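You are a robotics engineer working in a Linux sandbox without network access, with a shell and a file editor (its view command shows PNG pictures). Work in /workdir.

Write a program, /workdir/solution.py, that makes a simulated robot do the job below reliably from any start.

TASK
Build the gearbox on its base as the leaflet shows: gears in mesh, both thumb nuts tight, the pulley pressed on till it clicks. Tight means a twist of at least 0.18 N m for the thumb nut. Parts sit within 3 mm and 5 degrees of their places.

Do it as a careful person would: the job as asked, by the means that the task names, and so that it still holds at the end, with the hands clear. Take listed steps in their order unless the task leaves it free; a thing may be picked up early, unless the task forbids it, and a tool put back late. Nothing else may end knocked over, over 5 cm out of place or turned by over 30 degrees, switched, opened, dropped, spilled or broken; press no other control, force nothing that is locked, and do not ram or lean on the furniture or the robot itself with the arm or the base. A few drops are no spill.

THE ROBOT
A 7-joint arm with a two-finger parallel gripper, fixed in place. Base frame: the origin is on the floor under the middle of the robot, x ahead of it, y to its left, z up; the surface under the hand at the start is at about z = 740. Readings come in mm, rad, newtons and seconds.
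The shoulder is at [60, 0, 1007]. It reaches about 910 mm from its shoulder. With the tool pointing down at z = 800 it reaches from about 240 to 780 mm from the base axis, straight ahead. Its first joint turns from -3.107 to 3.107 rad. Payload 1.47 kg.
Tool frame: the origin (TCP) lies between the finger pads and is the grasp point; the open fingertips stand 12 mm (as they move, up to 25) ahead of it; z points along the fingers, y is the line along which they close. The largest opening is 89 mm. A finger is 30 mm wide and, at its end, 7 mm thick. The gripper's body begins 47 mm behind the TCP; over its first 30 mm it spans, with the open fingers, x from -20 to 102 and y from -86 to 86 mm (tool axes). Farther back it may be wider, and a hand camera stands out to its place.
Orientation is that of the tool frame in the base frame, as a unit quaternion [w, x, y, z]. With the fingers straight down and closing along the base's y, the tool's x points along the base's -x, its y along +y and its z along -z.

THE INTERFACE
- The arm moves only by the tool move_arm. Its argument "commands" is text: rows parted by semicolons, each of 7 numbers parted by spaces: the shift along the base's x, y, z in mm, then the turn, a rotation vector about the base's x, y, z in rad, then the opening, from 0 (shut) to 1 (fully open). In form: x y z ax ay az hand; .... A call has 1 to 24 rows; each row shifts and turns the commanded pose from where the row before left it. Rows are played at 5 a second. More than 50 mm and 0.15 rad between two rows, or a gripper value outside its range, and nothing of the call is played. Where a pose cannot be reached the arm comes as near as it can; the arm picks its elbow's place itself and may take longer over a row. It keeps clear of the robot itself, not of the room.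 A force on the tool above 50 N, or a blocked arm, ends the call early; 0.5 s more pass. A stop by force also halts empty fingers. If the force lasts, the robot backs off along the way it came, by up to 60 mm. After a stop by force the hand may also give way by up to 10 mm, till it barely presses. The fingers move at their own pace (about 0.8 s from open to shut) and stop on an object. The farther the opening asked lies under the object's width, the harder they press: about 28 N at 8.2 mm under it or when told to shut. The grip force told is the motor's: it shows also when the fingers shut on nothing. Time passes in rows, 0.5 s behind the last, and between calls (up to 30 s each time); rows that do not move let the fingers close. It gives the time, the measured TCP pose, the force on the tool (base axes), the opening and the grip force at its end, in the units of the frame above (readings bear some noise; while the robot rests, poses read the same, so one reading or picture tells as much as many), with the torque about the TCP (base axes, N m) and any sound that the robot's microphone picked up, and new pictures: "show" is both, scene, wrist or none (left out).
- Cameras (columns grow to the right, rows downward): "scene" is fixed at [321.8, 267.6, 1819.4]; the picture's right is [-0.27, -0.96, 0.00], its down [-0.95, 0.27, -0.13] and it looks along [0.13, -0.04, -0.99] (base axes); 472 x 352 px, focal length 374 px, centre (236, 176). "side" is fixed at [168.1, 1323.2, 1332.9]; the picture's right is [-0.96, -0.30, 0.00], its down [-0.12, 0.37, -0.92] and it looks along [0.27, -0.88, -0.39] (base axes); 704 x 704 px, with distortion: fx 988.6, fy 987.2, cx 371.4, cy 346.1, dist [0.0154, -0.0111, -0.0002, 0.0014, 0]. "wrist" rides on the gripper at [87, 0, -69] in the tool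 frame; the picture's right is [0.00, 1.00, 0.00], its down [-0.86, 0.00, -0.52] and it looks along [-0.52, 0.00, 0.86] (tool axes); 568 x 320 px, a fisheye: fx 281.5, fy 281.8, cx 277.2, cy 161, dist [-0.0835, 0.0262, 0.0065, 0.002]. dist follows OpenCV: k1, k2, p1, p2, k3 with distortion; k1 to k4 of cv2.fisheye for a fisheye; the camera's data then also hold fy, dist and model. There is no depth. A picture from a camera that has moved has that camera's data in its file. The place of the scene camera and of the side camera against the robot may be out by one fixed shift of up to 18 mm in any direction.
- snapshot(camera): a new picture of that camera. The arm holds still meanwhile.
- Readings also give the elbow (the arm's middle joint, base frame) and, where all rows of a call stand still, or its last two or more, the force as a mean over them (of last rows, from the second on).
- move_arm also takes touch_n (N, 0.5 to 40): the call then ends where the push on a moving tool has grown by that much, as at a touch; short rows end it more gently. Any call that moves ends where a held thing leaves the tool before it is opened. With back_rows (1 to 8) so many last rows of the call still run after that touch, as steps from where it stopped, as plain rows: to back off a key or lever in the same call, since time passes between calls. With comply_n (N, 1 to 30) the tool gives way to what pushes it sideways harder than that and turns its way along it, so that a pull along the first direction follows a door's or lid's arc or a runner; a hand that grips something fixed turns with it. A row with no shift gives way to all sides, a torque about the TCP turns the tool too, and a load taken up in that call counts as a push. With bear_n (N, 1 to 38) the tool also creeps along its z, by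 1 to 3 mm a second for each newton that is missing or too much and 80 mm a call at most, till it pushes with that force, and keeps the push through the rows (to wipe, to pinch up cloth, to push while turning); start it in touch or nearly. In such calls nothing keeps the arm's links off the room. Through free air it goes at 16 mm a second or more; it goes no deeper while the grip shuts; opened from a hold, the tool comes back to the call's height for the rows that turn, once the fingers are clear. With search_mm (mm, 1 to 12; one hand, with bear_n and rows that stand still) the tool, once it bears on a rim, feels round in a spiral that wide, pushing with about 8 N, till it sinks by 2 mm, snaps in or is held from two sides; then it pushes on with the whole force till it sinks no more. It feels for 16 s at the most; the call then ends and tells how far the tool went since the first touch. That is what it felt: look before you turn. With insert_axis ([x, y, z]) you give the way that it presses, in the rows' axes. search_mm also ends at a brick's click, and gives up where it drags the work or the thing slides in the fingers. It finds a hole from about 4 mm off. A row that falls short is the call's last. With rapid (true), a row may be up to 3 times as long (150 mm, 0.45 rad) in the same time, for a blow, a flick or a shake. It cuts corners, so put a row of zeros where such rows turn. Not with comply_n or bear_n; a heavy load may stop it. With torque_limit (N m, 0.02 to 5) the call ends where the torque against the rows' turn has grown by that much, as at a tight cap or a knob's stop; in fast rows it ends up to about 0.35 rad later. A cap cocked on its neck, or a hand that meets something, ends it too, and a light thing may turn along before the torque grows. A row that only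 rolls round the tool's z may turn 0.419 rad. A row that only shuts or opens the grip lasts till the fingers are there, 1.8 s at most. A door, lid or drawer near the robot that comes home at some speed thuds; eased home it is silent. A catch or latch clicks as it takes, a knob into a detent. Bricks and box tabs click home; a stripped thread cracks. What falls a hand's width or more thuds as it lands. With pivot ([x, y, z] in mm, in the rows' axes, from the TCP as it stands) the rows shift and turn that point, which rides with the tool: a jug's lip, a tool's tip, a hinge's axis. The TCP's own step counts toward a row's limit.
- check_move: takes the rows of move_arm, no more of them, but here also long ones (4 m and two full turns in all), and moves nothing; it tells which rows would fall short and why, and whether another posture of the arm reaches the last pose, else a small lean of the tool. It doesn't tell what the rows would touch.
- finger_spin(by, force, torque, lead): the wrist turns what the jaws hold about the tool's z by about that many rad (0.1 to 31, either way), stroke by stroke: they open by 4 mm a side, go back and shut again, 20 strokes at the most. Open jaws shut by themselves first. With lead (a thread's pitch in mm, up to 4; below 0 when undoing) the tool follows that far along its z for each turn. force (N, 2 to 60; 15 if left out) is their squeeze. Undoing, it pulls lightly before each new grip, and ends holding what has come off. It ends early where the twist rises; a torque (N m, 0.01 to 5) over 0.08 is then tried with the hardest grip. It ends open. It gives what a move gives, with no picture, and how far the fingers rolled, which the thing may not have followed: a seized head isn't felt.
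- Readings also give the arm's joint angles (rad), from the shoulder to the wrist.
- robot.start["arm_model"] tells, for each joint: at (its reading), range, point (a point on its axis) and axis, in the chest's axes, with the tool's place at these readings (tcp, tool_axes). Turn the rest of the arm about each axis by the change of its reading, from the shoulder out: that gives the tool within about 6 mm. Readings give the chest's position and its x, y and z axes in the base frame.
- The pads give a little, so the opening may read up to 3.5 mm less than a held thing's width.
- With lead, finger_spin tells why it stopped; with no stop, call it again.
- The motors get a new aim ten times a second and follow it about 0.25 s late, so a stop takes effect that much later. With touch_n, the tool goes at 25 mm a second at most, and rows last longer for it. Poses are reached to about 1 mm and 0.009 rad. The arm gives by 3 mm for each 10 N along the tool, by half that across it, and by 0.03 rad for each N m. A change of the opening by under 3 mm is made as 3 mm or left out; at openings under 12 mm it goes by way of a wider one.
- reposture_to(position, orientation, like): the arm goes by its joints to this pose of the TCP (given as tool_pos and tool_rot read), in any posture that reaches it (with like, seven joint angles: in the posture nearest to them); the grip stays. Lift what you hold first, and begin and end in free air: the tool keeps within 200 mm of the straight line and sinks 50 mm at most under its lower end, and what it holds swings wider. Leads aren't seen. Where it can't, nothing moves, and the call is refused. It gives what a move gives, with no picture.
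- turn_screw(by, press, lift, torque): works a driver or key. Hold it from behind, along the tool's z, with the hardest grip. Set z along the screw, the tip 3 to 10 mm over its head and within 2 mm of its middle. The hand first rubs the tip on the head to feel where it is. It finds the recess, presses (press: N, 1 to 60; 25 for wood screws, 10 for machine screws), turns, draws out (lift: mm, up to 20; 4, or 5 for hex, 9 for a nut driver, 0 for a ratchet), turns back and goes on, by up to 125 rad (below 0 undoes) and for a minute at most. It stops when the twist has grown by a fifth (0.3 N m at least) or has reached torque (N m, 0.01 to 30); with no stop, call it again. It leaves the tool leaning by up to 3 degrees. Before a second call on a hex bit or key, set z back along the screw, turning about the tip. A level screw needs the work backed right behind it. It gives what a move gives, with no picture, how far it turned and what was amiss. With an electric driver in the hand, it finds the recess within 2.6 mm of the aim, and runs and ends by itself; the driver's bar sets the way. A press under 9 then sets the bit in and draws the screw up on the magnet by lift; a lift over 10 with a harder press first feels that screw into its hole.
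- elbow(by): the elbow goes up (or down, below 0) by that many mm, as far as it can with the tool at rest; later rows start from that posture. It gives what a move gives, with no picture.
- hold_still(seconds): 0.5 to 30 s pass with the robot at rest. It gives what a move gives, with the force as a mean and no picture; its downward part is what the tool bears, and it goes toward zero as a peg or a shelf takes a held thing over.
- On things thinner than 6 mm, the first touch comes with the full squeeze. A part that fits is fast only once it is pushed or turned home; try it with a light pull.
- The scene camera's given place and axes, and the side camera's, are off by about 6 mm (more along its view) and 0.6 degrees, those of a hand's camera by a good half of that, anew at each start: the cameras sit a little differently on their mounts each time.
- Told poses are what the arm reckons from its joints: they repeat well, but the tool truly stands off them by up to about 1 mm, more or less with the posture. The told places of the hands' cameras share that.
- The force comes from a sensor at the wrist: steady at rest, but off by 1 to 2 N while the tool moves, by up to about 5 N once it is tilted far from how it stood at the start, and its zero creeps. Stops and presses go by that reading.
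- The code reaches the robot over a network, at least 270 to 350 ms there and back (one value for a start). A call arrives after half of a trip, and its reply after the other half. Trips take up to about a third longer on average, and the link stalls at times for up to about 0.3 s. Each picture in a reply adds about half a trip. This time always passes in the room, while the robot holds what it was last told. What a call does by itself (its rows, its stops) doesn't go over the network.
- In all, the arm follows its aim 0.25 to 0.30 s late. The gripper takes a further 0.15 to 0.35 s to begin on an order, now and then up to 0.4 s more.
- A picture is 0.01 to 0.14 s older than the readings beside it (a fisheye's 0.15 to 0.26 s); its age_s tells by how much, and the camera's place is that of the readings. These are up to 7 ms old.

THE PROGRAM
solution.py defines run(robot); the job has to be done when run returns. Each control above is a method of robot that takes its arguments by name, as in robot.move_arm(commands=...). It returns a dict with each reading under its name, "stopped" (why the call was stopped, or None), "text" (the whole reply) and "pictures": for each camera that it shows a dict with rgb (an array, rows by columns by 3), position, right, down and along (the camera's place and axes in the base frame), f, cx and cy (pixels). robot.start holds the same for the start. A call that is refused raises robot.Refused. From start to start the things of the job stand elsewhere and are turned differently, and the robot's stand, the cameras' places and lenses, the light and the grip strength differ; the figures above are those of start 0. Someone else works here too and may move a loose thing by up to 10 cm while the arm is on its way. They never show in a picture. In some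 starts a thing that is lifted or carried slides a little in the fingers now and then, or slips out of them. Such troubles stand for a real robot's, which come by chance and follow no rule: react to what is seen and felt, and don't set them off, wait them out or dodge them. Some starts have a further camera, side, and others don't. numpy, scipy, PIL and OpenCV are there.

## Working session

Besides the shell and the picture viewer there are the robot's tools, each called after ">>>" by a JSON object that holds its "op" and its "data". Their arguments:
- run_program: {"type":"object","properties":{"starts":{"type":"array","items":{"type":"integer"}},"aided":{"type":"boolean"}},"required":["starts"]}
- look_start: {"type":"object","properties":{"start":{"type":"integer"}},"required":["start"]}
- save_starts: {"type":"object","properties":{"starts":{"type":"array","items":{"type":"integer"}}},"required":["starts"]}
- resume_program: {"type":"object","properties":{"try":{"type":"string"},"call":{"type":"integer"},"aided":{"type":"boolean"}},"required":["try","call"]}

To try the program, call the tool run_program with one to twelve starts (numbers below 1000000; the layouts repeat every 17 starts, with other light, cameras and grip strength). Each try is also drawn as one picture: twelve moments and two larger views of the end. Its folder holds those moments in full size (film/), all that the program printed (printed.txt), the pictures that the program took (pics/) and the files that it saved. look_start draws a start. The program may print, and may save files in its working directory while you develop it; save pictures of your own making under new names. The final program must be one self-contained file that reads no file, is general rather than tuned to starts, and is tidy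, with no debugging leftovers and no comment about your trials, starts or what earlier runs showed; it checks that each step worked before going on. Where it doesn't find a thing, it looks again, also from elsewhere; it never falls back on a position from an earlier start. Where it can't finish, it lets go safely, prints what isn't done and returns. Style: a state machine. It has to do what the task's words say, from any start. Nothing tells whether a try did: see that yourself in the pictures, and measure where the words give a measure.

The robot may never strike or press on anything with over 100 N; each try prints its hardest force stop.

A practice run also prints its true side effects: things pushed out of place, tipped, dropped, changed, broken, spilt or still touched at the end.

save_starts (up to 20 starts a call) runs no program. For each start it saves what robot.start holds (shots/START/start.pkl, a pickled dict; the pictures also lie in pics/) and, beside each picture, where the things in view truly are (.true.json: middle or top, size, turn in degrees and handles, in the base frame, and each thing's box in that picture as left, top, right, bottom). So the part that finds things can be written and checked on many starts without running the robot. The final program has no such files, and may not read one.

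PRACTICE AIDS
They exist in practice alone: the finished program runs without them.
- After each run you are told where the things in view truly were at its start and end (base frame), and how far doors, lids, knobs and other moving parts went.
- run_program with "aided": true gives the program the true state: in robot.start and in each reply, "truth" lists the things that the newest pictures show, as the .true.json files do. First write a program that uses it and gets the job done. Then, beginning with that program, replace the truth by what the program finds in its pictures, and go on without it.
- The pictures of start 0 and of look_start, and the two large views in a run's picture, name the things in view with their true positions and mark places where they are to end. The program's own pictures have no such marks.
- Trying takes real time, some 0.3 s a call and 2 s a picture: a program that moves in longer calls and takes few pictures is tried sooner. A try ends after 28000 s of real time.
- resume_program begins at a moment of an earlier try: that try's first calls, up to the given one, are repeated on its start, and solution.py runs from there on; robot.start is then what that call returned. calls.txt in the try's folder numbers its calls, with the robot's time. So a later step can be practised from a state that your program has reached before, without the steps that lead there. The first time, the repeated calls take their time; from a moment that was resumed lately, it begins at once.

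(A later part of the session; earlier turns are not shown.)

```bash
cd /workdir && cat src/p4_bench.py src/p5_arm.py
```

```text
# ---------------------------------------------------------------- what is known of the bench

class Terrain:
    """The height of everything on the bench, also grown sideways by several margins."""

    def __init__(self, area, ground, solids):
        self.area, self.heights = area, np.full(area.shape, TABLE_Z, np.float32)
        for solid in sorted(solids, key=lambda points: points[:, 2].max()):
            area.cover(self.heights, solid, solid[:, 2].max())
        self.heights = np.maximum(self.heights, ground)
        self.grown = {}

    def gaps(self, points, margin):
        """How far each point is above the highest thing within `margin` of it."""
        if margin not in self.grown:
            self.grown[margin] = cv2.dilate(self.heights, disc(margin))
        return points[..., 2] - self.area.read(self.grown[margin], points)


class Bench:
    """The gearbox, the loose parts and the things that the hand has to keep off."""

    def __init__(self, base):
        self.base, self.gearbox = base, Gearbox()
        self.loose = []
        self.area = Map(base.p, 420, 700, 1.0)
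        self.ground = np.full(self.area.shape, TABLE_Z, np.float32)
        self.boards, self.hints, self.cloths, self.leaflet = [], [], [], None

    @property
    def built(self):
        return [Part(part.kind, self.base @ part.pose) for part in self.gearbox.parts]

    def terrain(self, without=None):
        solids = self.boards + self.cloths + [self.base.out(solid) for solid in self.gearbox.solids]
        return Terrain(self.area, self.ground, solids + [s for part in self.loose if part is not without for s in part.solids])

    def over_base(self, points, margin):
        return np.any(np.all(abs(self.base.into(points))[..., :2] < vec(28, 93) + margin, -1))

    def levels_at(self, spot):
        """The heights that a part may rest at: the gearbox has ledges all the way up."""
        return np.r_[LEVELS, self.base.p[2] + np.arange(9, 82, 9)] if self.over_base(spot, 25) else LEVELS

    def is_covered(self, part):
        top = part.skin[:, 2].max()
        return any(np.any((norm((other.skin - part.centre)[:, :2]) < min(part.kind.radius, 28)) & (other.skin[:, 2] > top - 2))
                   for other in self.loose if other is not part and other.centre[2] > part.centre[2])

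    def hide_foreground(self, views, part):
        """Blanks out the parts that stand on a line of sight to this one."""
        for view in views:
            sight = part.centre + np.outer(np.arange(10, 120, 3), unit(view.camera.p - part.centre))
            view.hide([solid for other in self.loose + self.built if other is not part and norm(other.skin[:, None] - sight).min() < 5
                       for solid in other.solids], grow=2)

    def roomy_spots(self, terrain):
        """Two spots of bare bench amid the kit that have much room around them."""
        amid = np.zeros(self.area.shape, np.uint8)
        self.area.cover(amid, np.vstack(self.boards + [part.skin for part in self.loose] + [self.base.out(circle(110, 0)[0])]), 1)
        room = amid * cv2.distanceTransform((terrain.heights < TABLE_Z + 1).view(np.uint8), cv2.DIST_L2, 3)
        cells = grid(np.arange(-200, 151, 10), np.arange(-400, 401, 10), [0]) + (*self.base.p[:2], TABLE_Z)
        merit = np.minimum(self.area.read(room, cells), 70) - 0.1 * norm(cells - self.base.out((-60, 0, 0)))
        first = cells[merit.argmax()]
        return first, cells[np.argmax(merit - 100 * (norm(cells - first) < 60))]

    def chart(self, views):
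        """Finds the boards, the leaflet and the cloths in views of the whole bench."""
        self.chart_boards(views)
        self.chart_leaflet(views)
        area = Map(self.base.p, 420, 700, 4.0)
        cloth = area.share(views, "red", TABLE_Z) + area.share(views, "teal", TABLE_Z) > 0.4
        cloth = cv2.morphologyEx(cloth.astype(np.uint8), cv2.MORPH_CLOSE, disc(2))
        self.cloths = [np.vstack([np.c_[patch[:, 0, ::-1] * area.cell + area.corner, np.full(len(patch), TABLE_Z + z)] for z in (0, 40)])
                       for patch in patches_of(cv2.dilate(cv2.erode(cloth, disc(7)), disc(9)))]

    def chart_leaflet(self, views):
        """The leaflet stands behind the base and leans back."""
        area = Map(self.base.p + 200 * X, 200, 400, 4.0)
        paper = area.share(views, "steel", TABLE_Z) - area.share(views, "bench", TABLE_Z)
        pose, contrast = area.match([(paper, 0, 60, -210, 210)], np.arange(-30, 30, 1.0) * DEG, TABLE_Z)
        if contrast > 0.25:
            self.leaflet = pose
            x, y, _ = pose.into(self.area.at(TABLE_Z)).T
            self.ground.flat = TABLE_Z + np.clip(math.tan(LEAFLET_SLOPE + DEG) * (x + 12), 0, 285) * (abs(y) < 222)

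    def chart_boards(self, views):
        self.boards, self.hints = [], []
        area = Map(self.base.p, 250, 560, 4.0)
        brown, brown_higher = (area.share(views, "board", TABLE_Z + z) - area.share(views, "bench", TABLE_Z + z) for z in (BOARD_HEIGHT, 23))
        for _ in range(2):
            pose, contrast = area.match([(brown, -120, 120, -100, 100)], np.arange(-45, 45, 2) * DEG, TABLE_Z + BOARD_HEIGHT)
            if contrast < 0.6:
                return
            near, shifts = nearest_views(views, pose.p, 6), grid(np.arange(-40, 41, 2), np.arange(-40, 41, 2), [0])
            pose, _ = max((sweep(BOARD, pose.moved(turn=UP * turn * DEG), near, shifts) for turn in range(-5, 6)), key=lambda fit: fit[1])
            pose, _ = fit_pose(BOARD, pose, near, SLIDING)
            area.cover(brown, pose.out(BOARD.slab * 1.1), -1)
            racked = area.read(brown_higher, pose.out(grid((85, 99), np.arange(-80, 81, 5), [0]))).mean() < 0.1
            self.boards += [pose.out(solid) for solid in [BOARD.slab] + (BOARD.rack if racked else BOARD.rails)]
            for peg, place in () if racked else BOARD.pegs:
                found, _ = sweep(peg, pose @ place, best_views(views, pose.out(place.p)), shifts[norm(shifts) < 25] / 2)
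                self.boards += Part(peg, found).solids
            self.hints += list(pose.out(BOARD.rack_holes if racked else BOARD.standoff_pegs))

    def explain_known(self, views, parts):
        for solid, colour in self.gearbox.coloured:
            explain(views, [self.base.out(solid)], colour)
        for part in parts + self.built:
            explain(views, part.solids, part.kind.colour, small=part.kind.radius < 20)
        explain(views, [pose.out(hole) for pose in [self.base] + [p.pose for p in parts if p.kind is PLATE] for hole in HOLES], "black")
        explain(views, self.cloths, "green")
        if self.leaflet:
            tiles = grid(np.arange(0, 300, 50), np.arange(-212, 212, 53), [0])
            explain(views, [self.leaflet.out((tile + grid((0, 50), (0, 53), [0])) @ rot(Y * LEAFLET_SLOPE)) for tile in tiles], "green")

    def hide_lookalikes(self, views, kinds):
        """Blanks out the known things that could pass for a shaft or a standoff, if one of these is looked for."""
        if any(map(is_rod, kinds)):
            known = [solid for part in self.built + self.loose if part.kind is BEARING or is_slender(part.kind) for solid in part.solids]
            for view in views:
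                view.hide(known + [self.base.out(stud) for stud in self.gearbox.studs], grow=2)

    def missing(self, kinds):
        return list((Counter(kinds) - Counter(part.kind for part in self.loose)).elements())

    def take_stock(self, views, kinds, centre, half_x, half_y, least):
        """Checks the loose parts around the centre and looks for those of `kinds` that are missing."""
        for part in [part for part in self.loose if np.all(abs(part.centre - centre)[:2] < (half_x - 15, half_y - 15))]:
            if refine(part.kind, part.pose, best_views(views, part.centre)).score < max(LIKELY, 0.7 * part.score):
                self.loose.remove(part)
        self.explain_known(views, self.loose)
        self.hide_lookalikes(views, self.missing(kinds))
        area, hints = Map(centre, half_x, half_y, 3.0), [hint for hint in self.hints if not any(part.contains(hint) for part in self.loose)]
        clear = self.area.read(self.ground, area.xy) < TABLE_Z + 20
        nooks = list(self.base.out(self.gearbox.dark_ledge))
        for part in find_parts(views, area, clear, self.missing(kinds), self.built + self.loose, hints, nooks, self.levels_at, least):
            off_the_board = min((part.centre - solid.mean(0) for solid in self.boards), key=norm, default=UP)
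            self.loose.append(facing(part, off_the_board))


# ---------------------------------------------------------------- moving the arm

SHOULDER = vec(60, 0, 1007)
UPPER_ARM, FOREARM, FOREARM_KINK = 297.7, 351.2, 12.75 * DEG
WRIST_OFFSET, TOOL_LENGTH = 76.0, 247.0


class Dropped(Exception):
    """The part has left the fingers."""


class Bumped(Exception):
    """The arm was stopped where the way should have been free."""


def azimuth(point):
    return bearing_of(point - SHOULDER)


def heading_of(pose):
    """The tool's heading, counted so that the last joint stays away from its ends."""
    outward = azimuth(pose.p)
    return outward + wrap(bearing_of(swing(pose.axis, -UP) @ pose.R[:, 0]) - outward)


def wrist_posture(p, R):
    """For tool poses and a raised elbow: the wrist's place from the shoulder and its three angles."""
    x, y, z = np.moveaxis(R, -1, 0)
    flange = p - TOOL_LENGTH * z - SHOULDER
    forearm = unit(flange * (1, 1, 0))
    for _ in range(6):
        offset = unit(forearm - z * dot(forearm, z)[..., None])
        wrist = flange - WRIST_OFFSET * offset
        span, outward = norm(wrist)[..., None], unit(wrist * (1, 1, 0))
        fold = np.arccos(np.clip((FOREARM ** 2 + span ** 2 - UPPER_ARM ** 2) / (2 * FOREARM * span), -1, 1))
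        slope = np.arcsin(wrist[..., 2:] / span) - fold - FOREARM_KINK
        forearm = np.cos(slope) * outward + np.sin(slope) * UP
    side = np.cross(UP, outward)
    return (wrist, np.arctan2(dot(z, side), dot(z, np.cross(side, forearm))), np.arccos(np.clip(dot(forearm, z), -1, 1)),
            np.arctan2(-dot(offset, y), dot(offset, x)))


def strain(p, R):
    """How awkward tool poses are: 0 when easy, infinite when out of reach or near a flip of the wrist."""
    wrist, twist, bend, roll = wrist_posture(p, R)
    excess = np.maximum([(norm(wrist) - 605) / 27, (280 - norm(wrist)) / 55, (abs(twist) / DEG - 50) / 35,
                         (42 - bend / DEG) / 18, (abs(roll) / DEG - 110) / 44], 0)
    return np.where(excess.max(0) < 1, vec(1, 1, 1, 1, 1.6) @ excess ** 2, math.inf)


class Arm:
    """Turns goal poses into rows, and keeps track of the pose that the motors were last told."""

    def __init__(self, robot):
        self.robot, self.mount = robot, NOMINAL_MOUNT
        self.load_width, self.sounds = None, []
        self.adopt(robot.start)

    def note(self, reply):
        self.reply = reply
        self.pose = Frame(vec(*reply["tool_pos"]), Rotation.from_quat(np.roll(reply["tool_rot"], -1)).as_matrix())
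        self.opening = float(reply["opening"])
        self.force, self.twist = vec(*reply["contact_force"]), reply["torque"][2]
        self.sounds += [reply["heard"]] if reply.get("heard") else []

    def adopt(self, reply):
        """Takes over from wherever one of the robot's own motions has left the arm."""
        self.note(reply)
        self.aim, self.grip, self.heading = self.pose, self.opening, azimuth(self.pose.p) - reply["joint angles"][6]
        self.resync()

    def view(self):
        reply = self.reply if self.reply.get("pictures") else self.robot.snapshot(camera="wrist")
        picture = reply["pictures"]["wrist"]
        axes = Rotation.from_matrix(np.column_stack([picture[k] for k in ("right", "down", "along")])).as_matrix()
        return View(picture, Frame(self.pose.p, axes @ NOMINAL_MOUNT.R.T), self.opening, self.mount)

    def path(self, goals, step=40.0):
        """Poses, with their headings, at most one row apart from the aim through the goals."""
        poses = [(self.aim, self.heading)]
        for goal in goals:
            start, heading = poses[-1]
            a = np.r_[start.p, rotvec(swing(-UP, start.axis)), heading]
            b = np.r_[goal.p, rotvec(swing(-UP, goal.axis)), heading_of(goal)]
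            count = max(1, math.ceil(norm((b - a)[:3]) / step), math.ceil((norm((b - a)[3:6]) + abs(b - a)[6]) / 0.14))
            for x in np.linspace(a, b, count + 1)[1:]:
                poses.append((Frame(x[:3], rot(x[3:6]) @ tool_axes(x[6])), x[6]))
        return poses

    def rows(self, poses):
        grip = float(np.clip(self.grip / FULL_OPENING, 0, 1))
        return "; ".join(" ".join(f"{v:.5f}" for v in (*(b.p - a.p), *rotvec(b.R @ a.R.T), grip))
                         for (a, _), (b, _) in zip(poses, poses[1:]))

    def move(self, *goals, grip=None, step=40.0, rest=0, look=False, **options):
        """Goes through the goals; with a force option, tells whether it got to the end without a stop."""
        self.grip = self.grip if grip is None else grip
        poses = self.path(goals, step)
        poses += poses[-1:] * max(rest, 2 * look, not goals)
        for first in range(0, len(poses) - 1, 24):
            leg = poses[first:first + 25]
            show = "wrist" if look and first + 25 >= len(poses) else "none"
            self.note(self.robot.move_arm(commands=self.rows(leg), show=show, **options))
            self.aim, self.heading = leg[-1]
            shortfall = norm(self.pose.p - self.aim.p)
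            stopped = self.reply["stopped"] or shortfall > 20
            if stopped or norm(self.force) < 4:
                self.resync(1.0 if stopped or shortfall > 2 else 0.3)
            if self.load_width and self.opening < self.load_width - 3:
                raise Dropped
            if "left the tool" in str(stopped) and not self.load_width and len(goals) <= 1:
                return self.move(*goals, step=step, rest=rest, look=look, **options)
            if stopped and not options:
                raise Bumped
            if stopped:
                return False
        return True

    def resync(self, gain=1.0):
        self.aim = self.aim.moved(gain * (self.pose.p - self.aim.p), gain * rotvec(self.pose.R @ self.aim.R.T))
        self.heading += wrap(heading_of(self.aim) - self.heading)

    def is_twisted(self, leeway=0.0):
        joints = self.reply["joint angles"]
        return abs(joints[2]) > 0.7 + leeway or abs(joints[4]) > 1.6 + leeway or joints[5] < 0

    def straighten(self):
        """Brings the elbow up and the wrist to its plain posture; the tool has to be high in free air."""
        with contextlib.suppress(self.robot.Refused):
            self.adopt(self.robot.elbow(by=300))
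            if self.is_twisted():
                wrist, *angles = wrist_posture(self.pose.p, self.pose.R)
                like = [azimuth(wrist + SHOULDER), 0.0, 0.0, 1.5, *map(float, angles)]
                self.adopt(self.robot.reposture_to(position=list(self.reply["tool_pos"]), orientation=list(self.reply["tool_rot"]), like=like))
                self.adopt(self.robot.elbow(by=300))
```

```bash
cd /workdir && cat dev/load.py dev/odd.py dev/tr.py dev/moved.py dev/trace.py dev/drops.py
```

```text
import sys,glob,pickle,time,json
sys.path.insert(0,'/workdir/dev')
from mosaic import mosaic
exec(compile(''.join(open(f).read() for f in sorted(glob.glob('/workdir/src/p*.py'))),'SRC','exec'))
np.set_printoptions(precision=2,suppress=True,linewidth=200)
def mkview(r,mount=NOMINAL_MOUNT):
    p=r['pictures']['wrist']
    C=Rotation.from_matrix(np.array([p['right'],p['down'],p['along']]).T).as_matrix()
    return View(p,Frame(vec(*r['tool_pos']),C@NOMINAL_MOUNT.R.T),r['opening'],mount)
def overlay(v,sets,centre=None,h=60,s=3):
    im=np.clip(v.image,0,255).astype(np.uint8)[...,::-1].copy()
    if centre is None: o=np.zeros(2); 
    else:
        c=np.round(v.project(vec(*centre))).astype(int); c=np.clip(c,-100,700);o=c-h
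        im=cv2.copyMakeBorder(im,400,600,400,400,cv2.BORDER_CONSTANT)[o[1]+400:o[1]+400+2*h,o[0]+400:o[0]+400+2*h]
    im=cv2.resize(im,None,fx=s,fy=s,interpolation=cv2.INTER_CUBIC)
    for k,P in enumerate(sets):
        if len(P):
            for q in (v.project(P)-o+.5)*s-.5:
                if abs(q).max()<5000: cv2.circle(im,(int(round(q[0])),int(round(q[1]))),1 if s>2 else 0,[(0,255,0),(255,0,255),(255,255,0)][k%3],-1)
    return im
def loadlog(n,st=None):
    d=glob.glob('/workdir/runs/%03d_*'%n+('' if st is None else 'start%d'%st))[0]
    L=pickle.load(open(d+'/log.pkl','rb'))
    for r in L:
        for p in (r.get('pictures') or {}).values():
            if 'png' in p: p['rgb']=cv2.imdecode(p.pop('png'),-1)
    return L
def haspic(r): return 'wrist' in (r.get('pictures') or {})

SURVEYS=[(4,17),(4,18),(4,19)]+[(5,s) for s in (3,4,5,7,8,9,10,11,12,33)]
def truth(st):
    seen={}
    for c in ['scene','wrist','side']:
        for t in json.load(open(f'/workdir/shots/{st%17}/pics/000_{c}.true.json'))['things']: seen[(t['name'],tuple(t['centre']))]=t
    return list(seen.values())
def survey(st):
    n=dict((s,n) for n,s in SURVEYS)[st];c=pickle.load(open('/workdir/dev/cal.pkl','rb'))[st]
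    return Frame(*c[:2]),[mkview(r,Frame(*c[2:])) for r in loadlog(n,st) if r['tag']=='survey' and haspic(r)]
BYNAME={k.name:k for k in (BEARING,PINION,PLAIN_SHAFT,HEX_SHAFT,WIDE_SPACER,NARROW_SPACER,DOUBLE_GEAR,OUTPUT_GEAR,STANDOFF,NUT,PULLEY,PLATE)}
def ortho(V,c,z,hx,hy,s=1):
    P=grid(np.arange(-hx,hx,1/s)+c[0],np.arange(-hy,hy,1/s)+c[1],[z]).reshape(int(2*hx*s),int(2*hy*s),3)
    out=np.zeros(P.shape,np.float32);best=np.full(P.shape[:2],1e9)
    for v in V:
        d=norm((P-v.camera.p)[...,:2]);k=v.sees(P)&(d<best);out[k]=v.sample(v.project(P))[k];best[k]=d[k]
    return np.clip(out,0,255).astype(np.uint8)[...,::-1].copy()
def snaps(n,st): return pickle.load(open('/workdir/runs/%03d_start%d/snap.pkl'%(n,st),'rb'))
def state_views(L,S,k):
    """views taken in the k-th state"""
    s=S[k]; e=S[k+1]['n'] if k+1<len(S) else len(L)
    return [name_colours(mkview(r,Frame(*s['mount'])),s['wood']) for r in L[s['n']:e] if haspic(r)]
def bench_at(L,S,k):
    s=S[k]; b=Bench(Frame(*S[1]['base'])); b.chart(state_views(L,S,1)); b.base=Frame(*s['base'])
    b.loose=[Part(BYNAME[n],Frame(p,R)) for n,p,R in s['loose']]
    b.gearbox.parts=[Part(t.kind,Frame(vec(0,t.y,t.home))) for t in STEPS[:s['step']]]
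    return b
def at(S,n,name=None): return next(k for k,s in enumerate(S) if s['n']>=n and name in (None,s['name']))
def all_runs(least=17):
    import os,re
    out=[]
    for d in sorted(glob.glob('/workdir/runs/0*_start*')):
        n,st=map(int,re.findall(r'(\d+)_start(\d+)',d)[0])
        if n>=least and os.path.exists(d+'/snap.pkl'): out.append((n,st))
    return out
def first_survey(n,st):
    """(base, coloured views) of a run's first survey, cached"""
    import os
    f='/workdir/dev/cache/s%d_%d.pkl'%(n,st)
    if not os.path.exists(f):
        os.makedirs('/workdir/dev/cache',exist_ok=True)
        L=loadlog(n,st);S=snaps(n,st);k=at(S,0,'survey');s=S[k]
        pickle.dump((s['base'],s['mount'],s['wood'],[r for r in L[s['n']:S[k+1]['n']] if haspic(r)]),open(f,'wb'))
    b,m,w,R=pickle.load(open(f,'rb'))
    return Frame(*b),[name_colours(mkview(r,Frame(*m)),w) for r in R]
import sys,glob,re
# odd.py run : only irregular trace lines
NORMAL={'choose':'MEASUR','measure':'APPROA','approach':'GRASP','grasp':'CARRY','carry':'ALIGN','align':'INSERT','insert':'RELEAS','release':'VERIFY','verify':'ADVANC','advance':'CHOOSE','calibrate':'SURVEY','finish':'END'}
for f in sorted(glob.glob('/workdir/runs/%03d_start%s/trace.txt'%(int(sys.argv[1]),sys.argv[2] if len(sys.argv)>2 else '*'))):
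    print('==',f.split('/')[-2])
    for l in open(f):
        l=re.sub(r' +',' ',l.strip()).replace('[ ','[');w=l.split()
        if len(w)>4 and w[1].startswith('#'):
            odd=NORMAL.get(w[3])!=w[4][2:] or '{' in l
            nums=lambda k:[float(x) for x in re.search(k+r' ?\[([^\]]*)\]',l).group(1).split()] if re.search(k+r' ?\[',l) else [0]
            if w[3]=='measure': odd|=' T0 ' not in l or 'False' in l or max(map(abs,nums('true')))>1.6
            if w[3]=='align': odd|=max(map(abs,nums('dheld')))>0 or max(map(abs,nums('true')))>1.8 or max(map(abs,nums('dbase')))>1.3
            if w[3]=='insert' and ' h ' in l:
                a,b=map(float,w[6].split('/'));odd|=a>b+1.5 or int(w[w.index('stops')+1])>2
                if 'MESH' in l and abs(a-36)<1: odd=False
            if w[3]=='verify':
                odd=w[4][2:] not in('ADVANC','SPIN','TIGHTE','PRESS') or 'views 0' not in l or float(w[7][1:])<.33
            if w[3]=='advance': odd=False
            if w[3]=='mesh': l=' '.join(w[1:4]+w[6:7])
            if w[3]=='spin': l=re.sub(r'12.566:[0-9.]*: ','+',l)
            if 'INJECTED' in l: continue
            if w[3] in('search','survey') and int(w[1][1:])>20: l=l[:l.index(']')+1]
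            l=l.split(' ',1)[1].replace('flange ','').replace('long ','').replace('dheld [0. 0. 0.] ','').replace('turn 0.0 ','')
            if not odd: continue
        print(l[:230])
import sys,glob,re
# tr.py run start [from_step to_step] : condensed trace
f=glob.glob('/workdir/runs/%03d_start%s/trace.txt'%(int(sys.argv[1]),sys.argv[2]))[0]
a,b=(int(sys.argv[3]),int(sys.argv[4])) if len(sys.argv)>4 else (0,99)
skip=set(sys.argv[5].split(',')) if len(sys.argv)>5 else {'carry','release','advance'}
run=0
for l in open(f):
    w=l.split()
    try: s=int(w[2])
    except: print(l.rstrip()[:200]); continue
    if not a<=s<=b: continue
    if w[3] in('insert','hop','mesh'):
        run+=1
        if run>5 and ('HOP' in l or 'MESH' in l or 'INSERT' in l): continue
    else:
        if run>5: print('   ...',run,'insert/hop/mesh')
        run=0
    if w[3] in skip and 'EXC' not in l and '{' not in l: continue
    print(re.sub(r' +',' ',l.rstrip())[:260])
from load import *
import sys
n,st,name=int(sys.argv[1]),int(sys.argv[2]),sys.argv[3]
L=pickle.load(open('/workdir/runs/%03d_start%d/log.pkl'%(n,st),'rb'));S=snaps(n,st);seen=[];b=S[1]['base'][0]
for i,r in enumerate(L):
    for t in r.get('truth') or []:
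        if t['name'].startswith(name) and not any(norm(vec(*t['centre'])-s)<3 for s in seen):
            seen.append(vec(*t['centre']))
            if i>35: print(i,t['name'],(t['centre']-b).round(),t['tilt'])


import time as _time, os as _os, traceback as _tb
np.set_printoptions(precision=1, suppress=True, linewidth=250)
_out = open("trace.txt", "w", buffering=1)


def _truth(b, kind, near):
    T = [t for t in b.arm.reply.get("truth") or [] if t["name"] == kind.name]
    t = min(T, key=lambda t: norm(vec(*t["centre"]) - near)) if T else None
    return f" |true {vec(*t['centre']) - near} T{t['tilt']}" if t and norm(vec(*t["centre"]) - near) < 40 else ""


def _detail(b, name, before):
    a = b.arm
    if name == "calibrate" and b.bench:
        return f"base {b.bench.base.p} mount {a.mount.p - NOMINAL_MOUNT.p} J{vec(*a.reply['joint angles'])}"
    if name in ("survey", "search"):
        miss = b.bench.missing(b.kinds_due)
        return f"missing {[k.name for k in miss]} " + " ".join(f"{p.kind.name[:9]}:{p.score:.2f}" + (f"T{p.pose.tilt / DEG:.0f}" if p.pose.tilt > .03 else "") for p in b.bench.loose if p.score < .55 or p.pose.tilt > .03)
    if name in ("choose", "measure") and b.plan:
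        p = b.plan
        s = f"{p.part.kind.name} {p.part.centre - b.bench.base.p} T{p.part.pose.tilt / DEG:.0f} s{p.part.score:.2f}"
        if name == "choose":
            return s + f" J3 {a.reply['joint angles'][2]:.1f}"
        return s + f" c{p.cost:.1f} w{p.grip.width} sl{180 - p.grip.held.tilt / DEG:.0f} h{heading_of(p.pick.tool) / DEG:.0f} t{180 - p.pick.tool.tilt / DEG:.0f} o{p.pick.opening} {p.place.goal.final}" + _truth(b, p.part.kind, p.part.centre)
    if name == "approach":
        return f"shift {b.plan.pick.tool.p - before['pick']} " + " ".join(f"{p.score:.2f}/T{p.pose.tilt / DEG:.0f}/z{p.pose.p[2]:.1f}" for p in FITS[-2:])
    if name == "grasp":
        return f"opening {a.opening} F{a.force}"
    if name == "align" and b.grip:
        h, m = before["held"], b.kind.middle
        return (f"dheld {b.grip.held.out(m) - h.out(m)} dbase {b.bench.base.p - before['base']}/{BASEFITS[-1]:.2f} turn {b.turn / DEG:.1f} "
                + " ".join(f"{a.pose.into(p.centre) - h.out(m)}{math.asin(np.cross(h.axis, p.pose.axis @ a.pose.R)[1]) / DEG:.0f}/{p.score:.2f}" for p in FITS[:2])
                + _truth(b, b.kind, (a.pose @ b.grip.held).out(m)))
    if name in ("insert", "hop", "mesh") and b.grip:
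        return f"h {b.height():.1f}/{b.step.seat + b.place.drop:.1f} F{a.force - b.tare} off{b.offset} turn {b.turn / DEG:.1f} stops {sum(bool(r['stopped']) for r in LOG[before['n']:])}"
    if name in ("verify", "inspect"):
        p = best_of(FITS)
        return f"z {b.bench.base.into(p.pose.p)[2] - b.step.seat:.1f} s{p.score:.2f} views {sum(bool(r['pictures']) for r in LOG[before['n']:])}" + _truth(b, b.step.kind, b.bench.base.out((0, b.step.y, b.step.seat + b.step.kind.middle[2])))
    if name == "spin":
        return " ".join(f"{r['fingers rolled']}:{r['tool_pos'][2]}:{(r['stopped'] or '')[:40]}" for r in LOG[before["n"]:] if r["call"] == "finger_spin")
    if name == "recover":
        return f"last {b.last_seen - b.bench.base.p if b.last_seen is not None else None}"
    if name == "tighten":
        return " ".join(str(r["torque"][2]) for r in LOG[before["n"]:][-30:])
    if name == "press":
        return " ".join(f"{r['kw'].get('bear_n')}:{r['tool_pos'][2]}:{r.get('heard')}" for r in LOG[before["n"]:])
    return ""


FITS = []
BASEFITS = []
_fit_pose = fit_pose


def fit_pose(shape, *a, **k):
    r = _fit_pose(shape, *a, **k)
    if isinstance(shape, Gearbox):
        BASEFITS.append(r[1])
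    return r


def _probe(b):
    arm = b.arm
    for step in STEPS[-3:-1]:
        b.todo = [step]
        b.robot.tag = "probe"
        b.terrain = b.bench.terrain()
        b.travel(b.over_seat(90, 28), grip=38)
        arm.move(b.over_seat(63.5, 28), rest=2)
        zero = arm.twist
        arm.move(grip=0)
        T = []
        for i in range(9):
            arm.move(arm.aim.moved(turn=UP * 6 * DEG))
            T.append(round(arm.twist - zero, 3))
        print("PROBE", T, file=_out)
        arm.move(grip=38)
        b.back_off()


_fit_part = fit_part


def fit_part(*a, **k):
    FITS.append(_fit_part(*a, **k))
    return FITS[-1]


def _wrap(name):
    f = getattr(Builder, name)

    def g(b):
        b.robot.tag = f"{len(STEPS) - len(b.todo)} {name}"
        FITS.clear()
        if (len(LOG) > 1000 or _os.path.exists("/workdir/STOP") or _os.path.exists("STOP")) and name != "finish":
            print("ABORT", file=_out)
            return State.FINISH
        before = dict(n=len(LOG), pick=b.plan and b.plan.pick.tool.p, held=b.grip and b.grip.held, base=b.bench and b.bench.base.p)
        head, t = f"{b.arm.reply['time']:5.0f} #{len(LOG):<4} {b.robot.tag:12}", _time.process_time()
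        SNAP.append(dict(n=len(LOG), name=name, step=len(STEPS) - len(b.todo), mount=(b.arm.mount.p, b.arm.mount.R), wood=b.wood,
                         base=b.bench and (b.bench.base.p, b.bench.base.R), held=b.grip and (b.grip.held.p, b.grip.held.R),
                         part=b.plan and (b.kind.name, b.plan.part.pose.p, b.plan.part.pose.R),
                         loose=b.bench and [(p.kind.name, p.pose.p, p.pose.R) for p in b.bench.loose]))
        try:
            r = f(b)
        except Exception as e:
            print(head, "EXC", repr(e), b.arm.reply["stopped"], b.arm.force, b.arm.opening, file=_out)
            raise
        odd = {str(x.get("heard")) for x in LOG[before["n"]:] if x.get("heard")} | {x["stopped"][:90] for x in LOG[before["n"]:] if x.get("stopped") and "as was asked" not in x["stopped"] and "twist" not in x["stopped"]}
        t = _time.process_time() - t
        try:
            d = _detail(b, name, before)
        except Exception as e:
            d = repr(e)
        print(head, "->" + r.name[:6], d, odd or "", f"cpu{t:.0f}" if t > 3 else "", file=_out)
        return r
    setattr(Builder, name, g)


SNAP = []
for _s in State:
    if _s is not State.END:
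        _wrap(_s.name.lower())


def main(robot):
    import pickle
    try:
        b = Builder(robot)
        b.run()
        print("END", len(LOG), "calls", b.flaws, len(b.todo), "left", file=_out)
        if not b.todo and _os.path.exists("/workdir/PROBE"):
            _probe(b)
    except Exception:
        _tb.print_exc(file=_out)
        raise
    finally:
        pickle.dump(SNAP, open("snap.pkl", "wb"))


import random as _random
_carry, _dropped, _rng = Builder.carry, set(), _random.Random()
DROP_SHARE, DROP_STEPS = 0.6, range(19)


def _drop_carry(b):
    n = len(STEPS) - len(b.todo)
    if not _dropped:
        _rng.seed(repr(b.bench.base.p))
    if n not in _dropped and n in DROP_STEPS and (_rng.random() < DROP_SHARE or len(DROP_STEPS) < 5):
        def move_arm(commands, **kw):
            del b.robot.move_arm
            rows = [r.split() for r in commands.split(";")]
            rows += [["0"] * 7] * 2
            k = _rng.randrange(0, len(rows) - 2)
            for r in rows[k:]:
                r[6] = f"{(b.arm.opening + 3.5) / 88.8:.3f}"
            b.robot.move_arm(commands="; ".join(" ".join(r) for r in rows[:min(24, k + 3)]))
            return dict(b.robot.move_arm(commands="0 0 0 0 0 0 0"), stopped="INJECTED: the held thing left the tool")
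        b.robot.move_arm = move_arm
    _dropped.add(n)
    return _carry(b)


Builder.carry = _drop_carry
Builder.spin = lambda b: State.ADVANCE
```

```bash
cd /workdir && export OMP_NUM_THREADS=1 OPENBLAS_NUM_THREADS=1 && python3 dev/odd.py 32 211 | grep -v " hop \| press \| mesh " | cut -c1-170 | head -130
```

```text
== 032_start211
#15 0 survey ->CHOOSE missing [] cpu27
#66 1 insert ->RELEAS h -2.2/-5.0 F[0.2 0.9 0.6] off[0.8 0.4 0. ] stops 4
#70 1 release ->INSPEC
#73 1 inspect ->ADVANC z 2.4 s0.88 views 3 |true [0.6 -0.7 1.8] T0
#83 2 align ->INSERT dbase [-0.6 -42.1 0. ]/0.57 [-0. 0.1 -1.1]-0/0.77 [-0. 0. 3.3]-0/0.25 |true [0.6 -0. -0.3] T0
#83 2 insert ->HOP h 12.0/-5.0 F[0. 0.7 -0.4] off[0. 0. 0.] stops 1
#84 2 insert ->HOP h 15.0/-5.0 F[-0.3 0.7 -0.2] off[-0. -1.7 0. ] stops 1
#85 2 insert ->HOP h 18.2/-5.0 F[0.3 0.2 -0.2] off[0.1 2.4 0. ] stops 5
#90 2 insert ->HOP h 21.4/-5.0 F[0.2 0.6 -0.2] off[-1.5 -0.9 0. ] stops 1
#91 2 insert ->HOP h 23.6/-5.0 F[0. 0.8 -0.1] off[1.5 -0.8 0. ] stops 2
#93 2 insert ->HOP h 27.1/-5.0 F[0. -0.3 -0.3] off[-1.5 1.5 0. ] stops 5
#98 2 insert ->HOP h 30.5/-5.0 F[0.4 0.2 -0.5] off[1.5 0.8 0. ] stops 1
#99 2 insert ->HOP h 32.8/-5.0 F[0.2 -0.1 0.1] off[0. -2.8 0. ] stops 4
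#103 2 insert ->HOP h 36.1/-5.0 F[-0.2 0.7 -0.5] off[-0. 3.4 0. ] stops 1
#104 2 insert ->HOP h 38.9/-5.0 F[0. 0.1 0. ] off[-1.5 -1.9 0. ] stops 5
#109 2 insert ->HOP h 42.2/-5.0 F[0. 0.8 -0.5] off[1.5 -2.5 0. ] stops 1
#110 2 insert ->HOP h 44.4/-5.0 F[0.1 0.9 0. ] off[-1.6 2.9 0. ] stops 4
#114 2 insert ->HOP h 47.4/-5.0 F[0. 0.7 0. ] off[1.5 2.6 0. ] stops 1
#115 2 insert ->HOP h 50.6/-5.0 F[-0.4 0.8 0. ] off[0. -5.1 0. ] stops 1
#116 2 insert ->HOP h 53.3/-5.0 F[0.3 0.7 -0.3] off[-0. 5.1 0. ] stops 1
#117 2 recover ->SET_DO last [-117.2 420.1 -14.2]
#118 2 set_down ->CHOOSE
#131 2 insert ->HOP h 11.9/-5.0 F[1.5 -9.8 -2.7] off[1.1 -6.7 0. ] stops 5
#136 2 insert ->HOP h 15.0/-5.0 F[1.3 -10. -3. ] off[1. -8.8 0. ] stops 5
#141 2 insert ->HOP h 17.4/-5.0 F[1.3 -8.6 -3.2] off[0.9 -4.7 0. ] stops 5
#146 2 insert ->HOP h 19.6/-5.0 F[1.4 -10.2 -2.9] off[-0.5 -7.9 0. ] stops 5
#151 2 insert ->HOP h 22.5/-5.0 F[1. -8.8 -2.9] off[2.3 -7.7 0. ] stops 5
#156 2 insert ->HOP h 24.3/-5.0 F[1.1 -8.8 -3.1] off[-0.8 -5.9 0. ] stops 5
#161 2 insert ->HOP h 7.9/-5.0 F[1.1 -8.9 -2.8] off[2.5 -5.9 0. ] stops 5
#166 2 insert ->HOP h 11.3/-5.0 F[1.6 -9.7 -3. ] off[1. -10.5 0. ] stops 5
#171 2 insert ->HOP h 1.2/-5.0 F[0.9 -9.1 -2.5] off[0.8 -3.2 0. ] stops 5
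#176 2 insert ->HOP h 3.4/-5.0 F[1.5 -9. -2.7] off[-0.5 -9.5 0. ] stops 5
#181 2 insert ->HOP h 5.0/-5.0 F[1.4 -10.1 -2.6] off[2.6 -9.6 0. ] stops 5
#186 2 insert ->HOP h 1.1/-5.0 F[0.8 -8.8 -2.6] off[-0.6 -4.3 0. ] stops 5
#191 2 insert ->HOP h 1.0/-5.0 F[1.2 -8.9 -2.7] off[2.3 -4. 0. ] stops 5
#196 2 insert ->HOP h 3.3/-5.0 F[1.3 -10.1 -3.2] off[1. -12.4 0. ] stops 5
#201 2 insert ->HOP h 1.1/-5.0 F[1.1 -9.8 -2.2] off[1. -2.4 0. ] stops 5
#206 2 recover ->SET_DO last [-122.1 365.6 -3.2]
#207 2 set_down ->CHOOSE
#220 2 align ->INSERT dbase [-1.2 29.8 0. ]/0.57 [0. 0.2 -0.1]0/0.75 [-0. -0.1 2.1]0/0.31 |true [0.5 0.6 -0.1] T1
#244 4 recover ->SET_DO last [54.9 269.4 25.3]
#245 4 set_down ->CHOOSE
#270 5 recover ->SEARCH last [28. 85.9 119.6]
#274 5 search ->CHOOSE missing []
#281 5 measure ->APPROA hex shaft [102.3 99.1 -12. ] T95 s0.66 c8.8 w11.0 sl45 h65 t50 o21.0 True |true [0.6 -0.7 -1.8] T94 cpu9
#290 5 align ->INSERT dbase [-1.1 -2. 0. ]/0.44 [0.1 0.3 -1.4]-0/0.11 [0.1 0.4 -1.4]-0/0.11 |true [0.4 0.1 -1.5] T1
#290 5 insert ->RELEAS h 3.4/2.2 F[-1.1 1.7 1. ] off[0.9 -0.1 0. ] stops 3
#297 5 verify ->INSPEC z 3.1 s0.29 views 0 |true [0.7 0.8 1.3] T0
#297 5 inspect ->ADVANC z 2.1 s0.72 views 3 |true [0.9 -1.1 1.3] T0 cpu5
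#321 7 recover ->SEARCH last [-97.9 -132. 18.1]
#325 7 search ->CHOOSE missing []
#365 9 recover ->INSPEC last [0.9 -38.3 104.1]
#369 9 inspect ->SEARCH z 24.0 s0.19 views 3 cpu4
#372 9 search ->SURVEY missing ['output gear']
#377 9 survey ->CHOOSE missing []
#396 9 measure ->APPROA output gear [95.4 -6.9 -2.8] T140 s0.68 c15.0 w56 sl135 h14 t5 o66.0 False |true [0.1 -1.1 -1.9] T138 cpu3
#403 9 carry ->SET_DO
#404 9 set_down ->CHOOSE
#410 9 measure ->APPROA output gear [-104. -77.8 7. ] T90 s0.75 c6.7 w56 sl30 h77 t60 o66.0 True |true [0.2 -0.3 0.3] T90 cpu3
#419 9 align ->INSERT dbase [-0.3 0.7 0. ]/0.62 turn -4.0 [0. 0.2 -0.2]-0/0.63 [-0.2 0.2 0.7]-0/0.51 |true [0.8 -1.9 -1.1] T1
#419 9 insert ->RELEAS h 24.3/22.0 F[1.1 2.7 6. ] off[0.6 1.3 0. ] turn -4.0 stops 3
#424 9 release ->INSPEC
#427 9 inspect ->ADVANC z 1.9 s0.76 views 3 |true [0. -1.3 1.3] T0
#439 10 recover ->SEARCH last [36.4 -106.2 97.2]
#443 10 search ->CHOOSE missing []
#470 11 recover ->SEARCH last [11.7 -89.8 101.8]
#474 11 search ->CHOOSE missing []
#481 11 measure ->APPROA standoff [40.3 -115.3 -13.7] T90 s0.82 c23.4 w14 sl90 h7 t20 o20.0 False |true [1.2 -1.4 0. ] T90 cpu15
#489 11 carry ->SET_DO
#490 11 set_down ->CHOOSE
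#496 11 measure ->APPROA standoff [-125. 71.2 -13.7] T90 s0.76 c8.8 w14 sl30 h100 t60 o24.0 True |true [2.2 -0.3 0. ] T90 cpu9
#505 11 insert ->HOP h 65.6/0.0 F[0. 0.1 0.7] off[0. 0. 0.] stops 2
#507 11 insert ->HOP h 65.2/0.0 F[0.7 0.7 0.4] off[0.1 1.7 0. ] stops 2
#509 11 insert ->HOP h 65.3/0.0 F[-0.2 0.2 0.8] off[0. -1.7 0. ] stops 2
#511 11 insert ->HOP h 65.5/0.0 F[-0.1 0.3 0.9] off[1.5 0.9 0. ] stops 2
#513 11 insert ->HOP h 65.4/0.0 F[0.1 -0.1 0.8] off[-1.4 0.8 0. ] stops 2
#515 11 insert ->HOP h 65.3/0.0 F[0.3 0.3 1. ] off[1.5 -0.8 0. ] stops 2
#517 11 insert ->HOP h 65.4/0.0 F[-0.2 -0.1 0.7] off[-1.5 -0.8 0. ] stops 2
#519 11 insert ->RELEAS h 2.4/0.0 F[2.8 0.8 2.1] off[1.7 3.9 0. ] stops 3
#524 11 release ->INSPEC
#527 11 inspect ->ADVANC z 1.7 s0.58 views 3 |true [0. -0.1 1.3] T180 cpu4
#539 12 insert ->RELEAS h 50.7/48.0 F[-0.7 0.5 5.2] off[-0.1 0. 0. ] stops 2
#542 12 release ->INSPEC
#545 12 inspect ->ADVANC z 2.5 s0.75 views 3 |true [0.7 0.8 1.3] T0 cpu3
#567 14 recover ->SEARCH last [107.3 -35.8 42.2]
#571 14 search ->CHOOSE missing []
#597 15 recover ->SEARCH last [-98. -23.4 62.3]
#601 15 search ->CHOOSE missing []
#627 16 recover ->SEARCH last [-11.2 274.2 23.4]
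#631 16 search ->CHOOSE missing []
#645 16 insert ->HOP h 62.6/61.0 F[0.1 -0.2 0.4] off[-0. 0. 0.] stops 2
#647 16 insert ->HOP h 64.1/61.0 F[-0.6 -0.3 2.1] off[-0.1 -1.7 0. ] stops 1
#649 16 insert ->HOP h 62.8/61.0 F[-0.3 -0.1 0.8] off[-0. 1.7 0. ] stops 2
#651 16 insert ->HOP h 64.5/61.0 F[-0.2 -0.1 1. ] off[-1.4 -0.9 0. ] stops 2
#653 16 insert ->HOP h 62.9/61.0 F[-5.1 2.9 4.4] off[-0.2 0.5 0. ] stops 3
#658 16 insert ->HOP h 63.1/61.0 F[0.7 -0.1 0.2] off[-1.5 0.9 0. ] stops 2
#660 16 insert ->HOP h 62.6/61.0 F[-1.5 -0.4 4. ] off[-0.3 0.2 0. ] stops 2
#665 16 insert ->HOP h 64.1/61.0 F[-0.1 -0.1 0.9] off[0. -3.4 0. ] stops 2
#667 16 insert ->HOP h 64.4/61.0 F[0.2 0.1 0.4] off[0. 3.4 0. ] stops 2
#669 16 insert ->HOP h 64.4/61.0 F[0.1 -0.1 0.9] off[-1.5 -2.5 0. ] stops 2
#671 16 insert ->HOP h 64.2/61.0 F[0. -0.3 0.9] off[1.5 -2.5 0. ] stops 2
#687 17 recover ->SEARCH last [29.5 184.5 28. ]
#691 17 search ->CHOOSE missing []
#698 17 measure ->APPROA thumb nut [30.9 228.6 0.8] T28 s0.68 c3.1 w28.2 sl20 h27 t14 o38.2 True cpu4
#706 17 insert ->HOP h 63.8/61.0 F[0.1 0.3 0.8] off[0. 0.1 0. ] stops 2
#708 17 insert ->HOP h 64.5/61.0 F[-0.1 0. 2.3] off[0. -1.8 0. ] stops 1
#710 17 insert ->HOP h 64.0/61.0 F[-1.6 -2.5 5.7] off[-0.7 -0.3 0. ] stops 3
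#715 17 insert ->HOP h 64.0/61.0 F[0.3 2.1 4.9] off[-1.2 0.1 0. ] stops 2
#720 17 insert ->HOP h 64.0/61.0 F[-0.3 0.3 0.5] off[0.7 -0.3 0. ] stops 4
#724 17 insert ->HOP h 63.9/61.0 F[1.1 0. 5. ] off[-0.7 0.6 0. ] stops 2
#729 17 insert ->HOP h 63.7/61.0 F[-9.4 -0.6 7.9] off[-1.8 0.9 0. ] stops 4
#734 17 insert ->HOP h 63.8/61.0 F[-0.3 0.4 0.1] off[-0.1 -3.4 0. ] stops 2
#736 17 insert ->HOP h 65.4/61.0 F[0.1 -0.2 0.8] off[0. 3.4 0. ] stops 2
#738 17 insert ->HOP h 65.1/61.0 F[0.2 -0.1 0.9] off[-1.5 -2.5 0. ] stops 2
#740 17 insert ->HOP h 65.2/61.0 F[0.2 0.1 0.7] off[1.5 -2.6 0. ] stops 2
#742 17 insert ->HOP h 64.3/61.0 F[1.1 -3.7 5.4] off[-0.7 1. 0. ] stops 3
#747 17 insert ->HOP h 63.7/61.0 F[-3. -0.1 1.2] off[0.6 1.7 0. ] stops 5
#752 17 insert ->HOP h 63.9/61.0 F[-0.2 0.4 0.4] off[-0.1 -5.1 0. ] stops 3
#755 17 insert ->HOP h 65.3/61.0 F[0.3 0.2 1. ] off[0. 5.1 0. ] stops 2
#757 17 recover ->SET_DO last [30.6 229.9 0.7]
#758 17 set_down ->CHOOSE
#771 17 insert ->HOP h 63.0/61.0 F[0.7 -0.1 0.7] off[0. -0. 0.] stops 2
#773 17 insert ->HOP h 62.8/61.0 F[-0.5 1.5 4.1] off[-0.1 -0.7 0. ] stops 2
#778 17 insert ->HOP h 63.1/61.0 F[-1.2 -2.3 3.2] off[0.1 0.4 0. ] stops 3
#783 17 insert ->HOP h 63.0/61.0 F[0.3 1.3 5.9] off[-0.6 -0.2 0. ] stops 1
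#788 17 insert ->HOP h 62.9/61.0 F[-8.3 1.5 5.7] off[-1. -0.5 0. ] stops 4
#793 17 insert ->HOP h 63.6/61.0 F[0.7 -1.4 4.5] off[0. -0. 0.] stops 2
#798 17 insert ->HOP h 62.8/61.0 F[-9.6 -0.8 6.7] off[-0.2 -0.5 0. ] stops 4
#803 17 insert ->HOP h 62.7/61.0 F[-0.3 0.3 -0.1] off[-0.5 -3.3 0. ] stops 2
```

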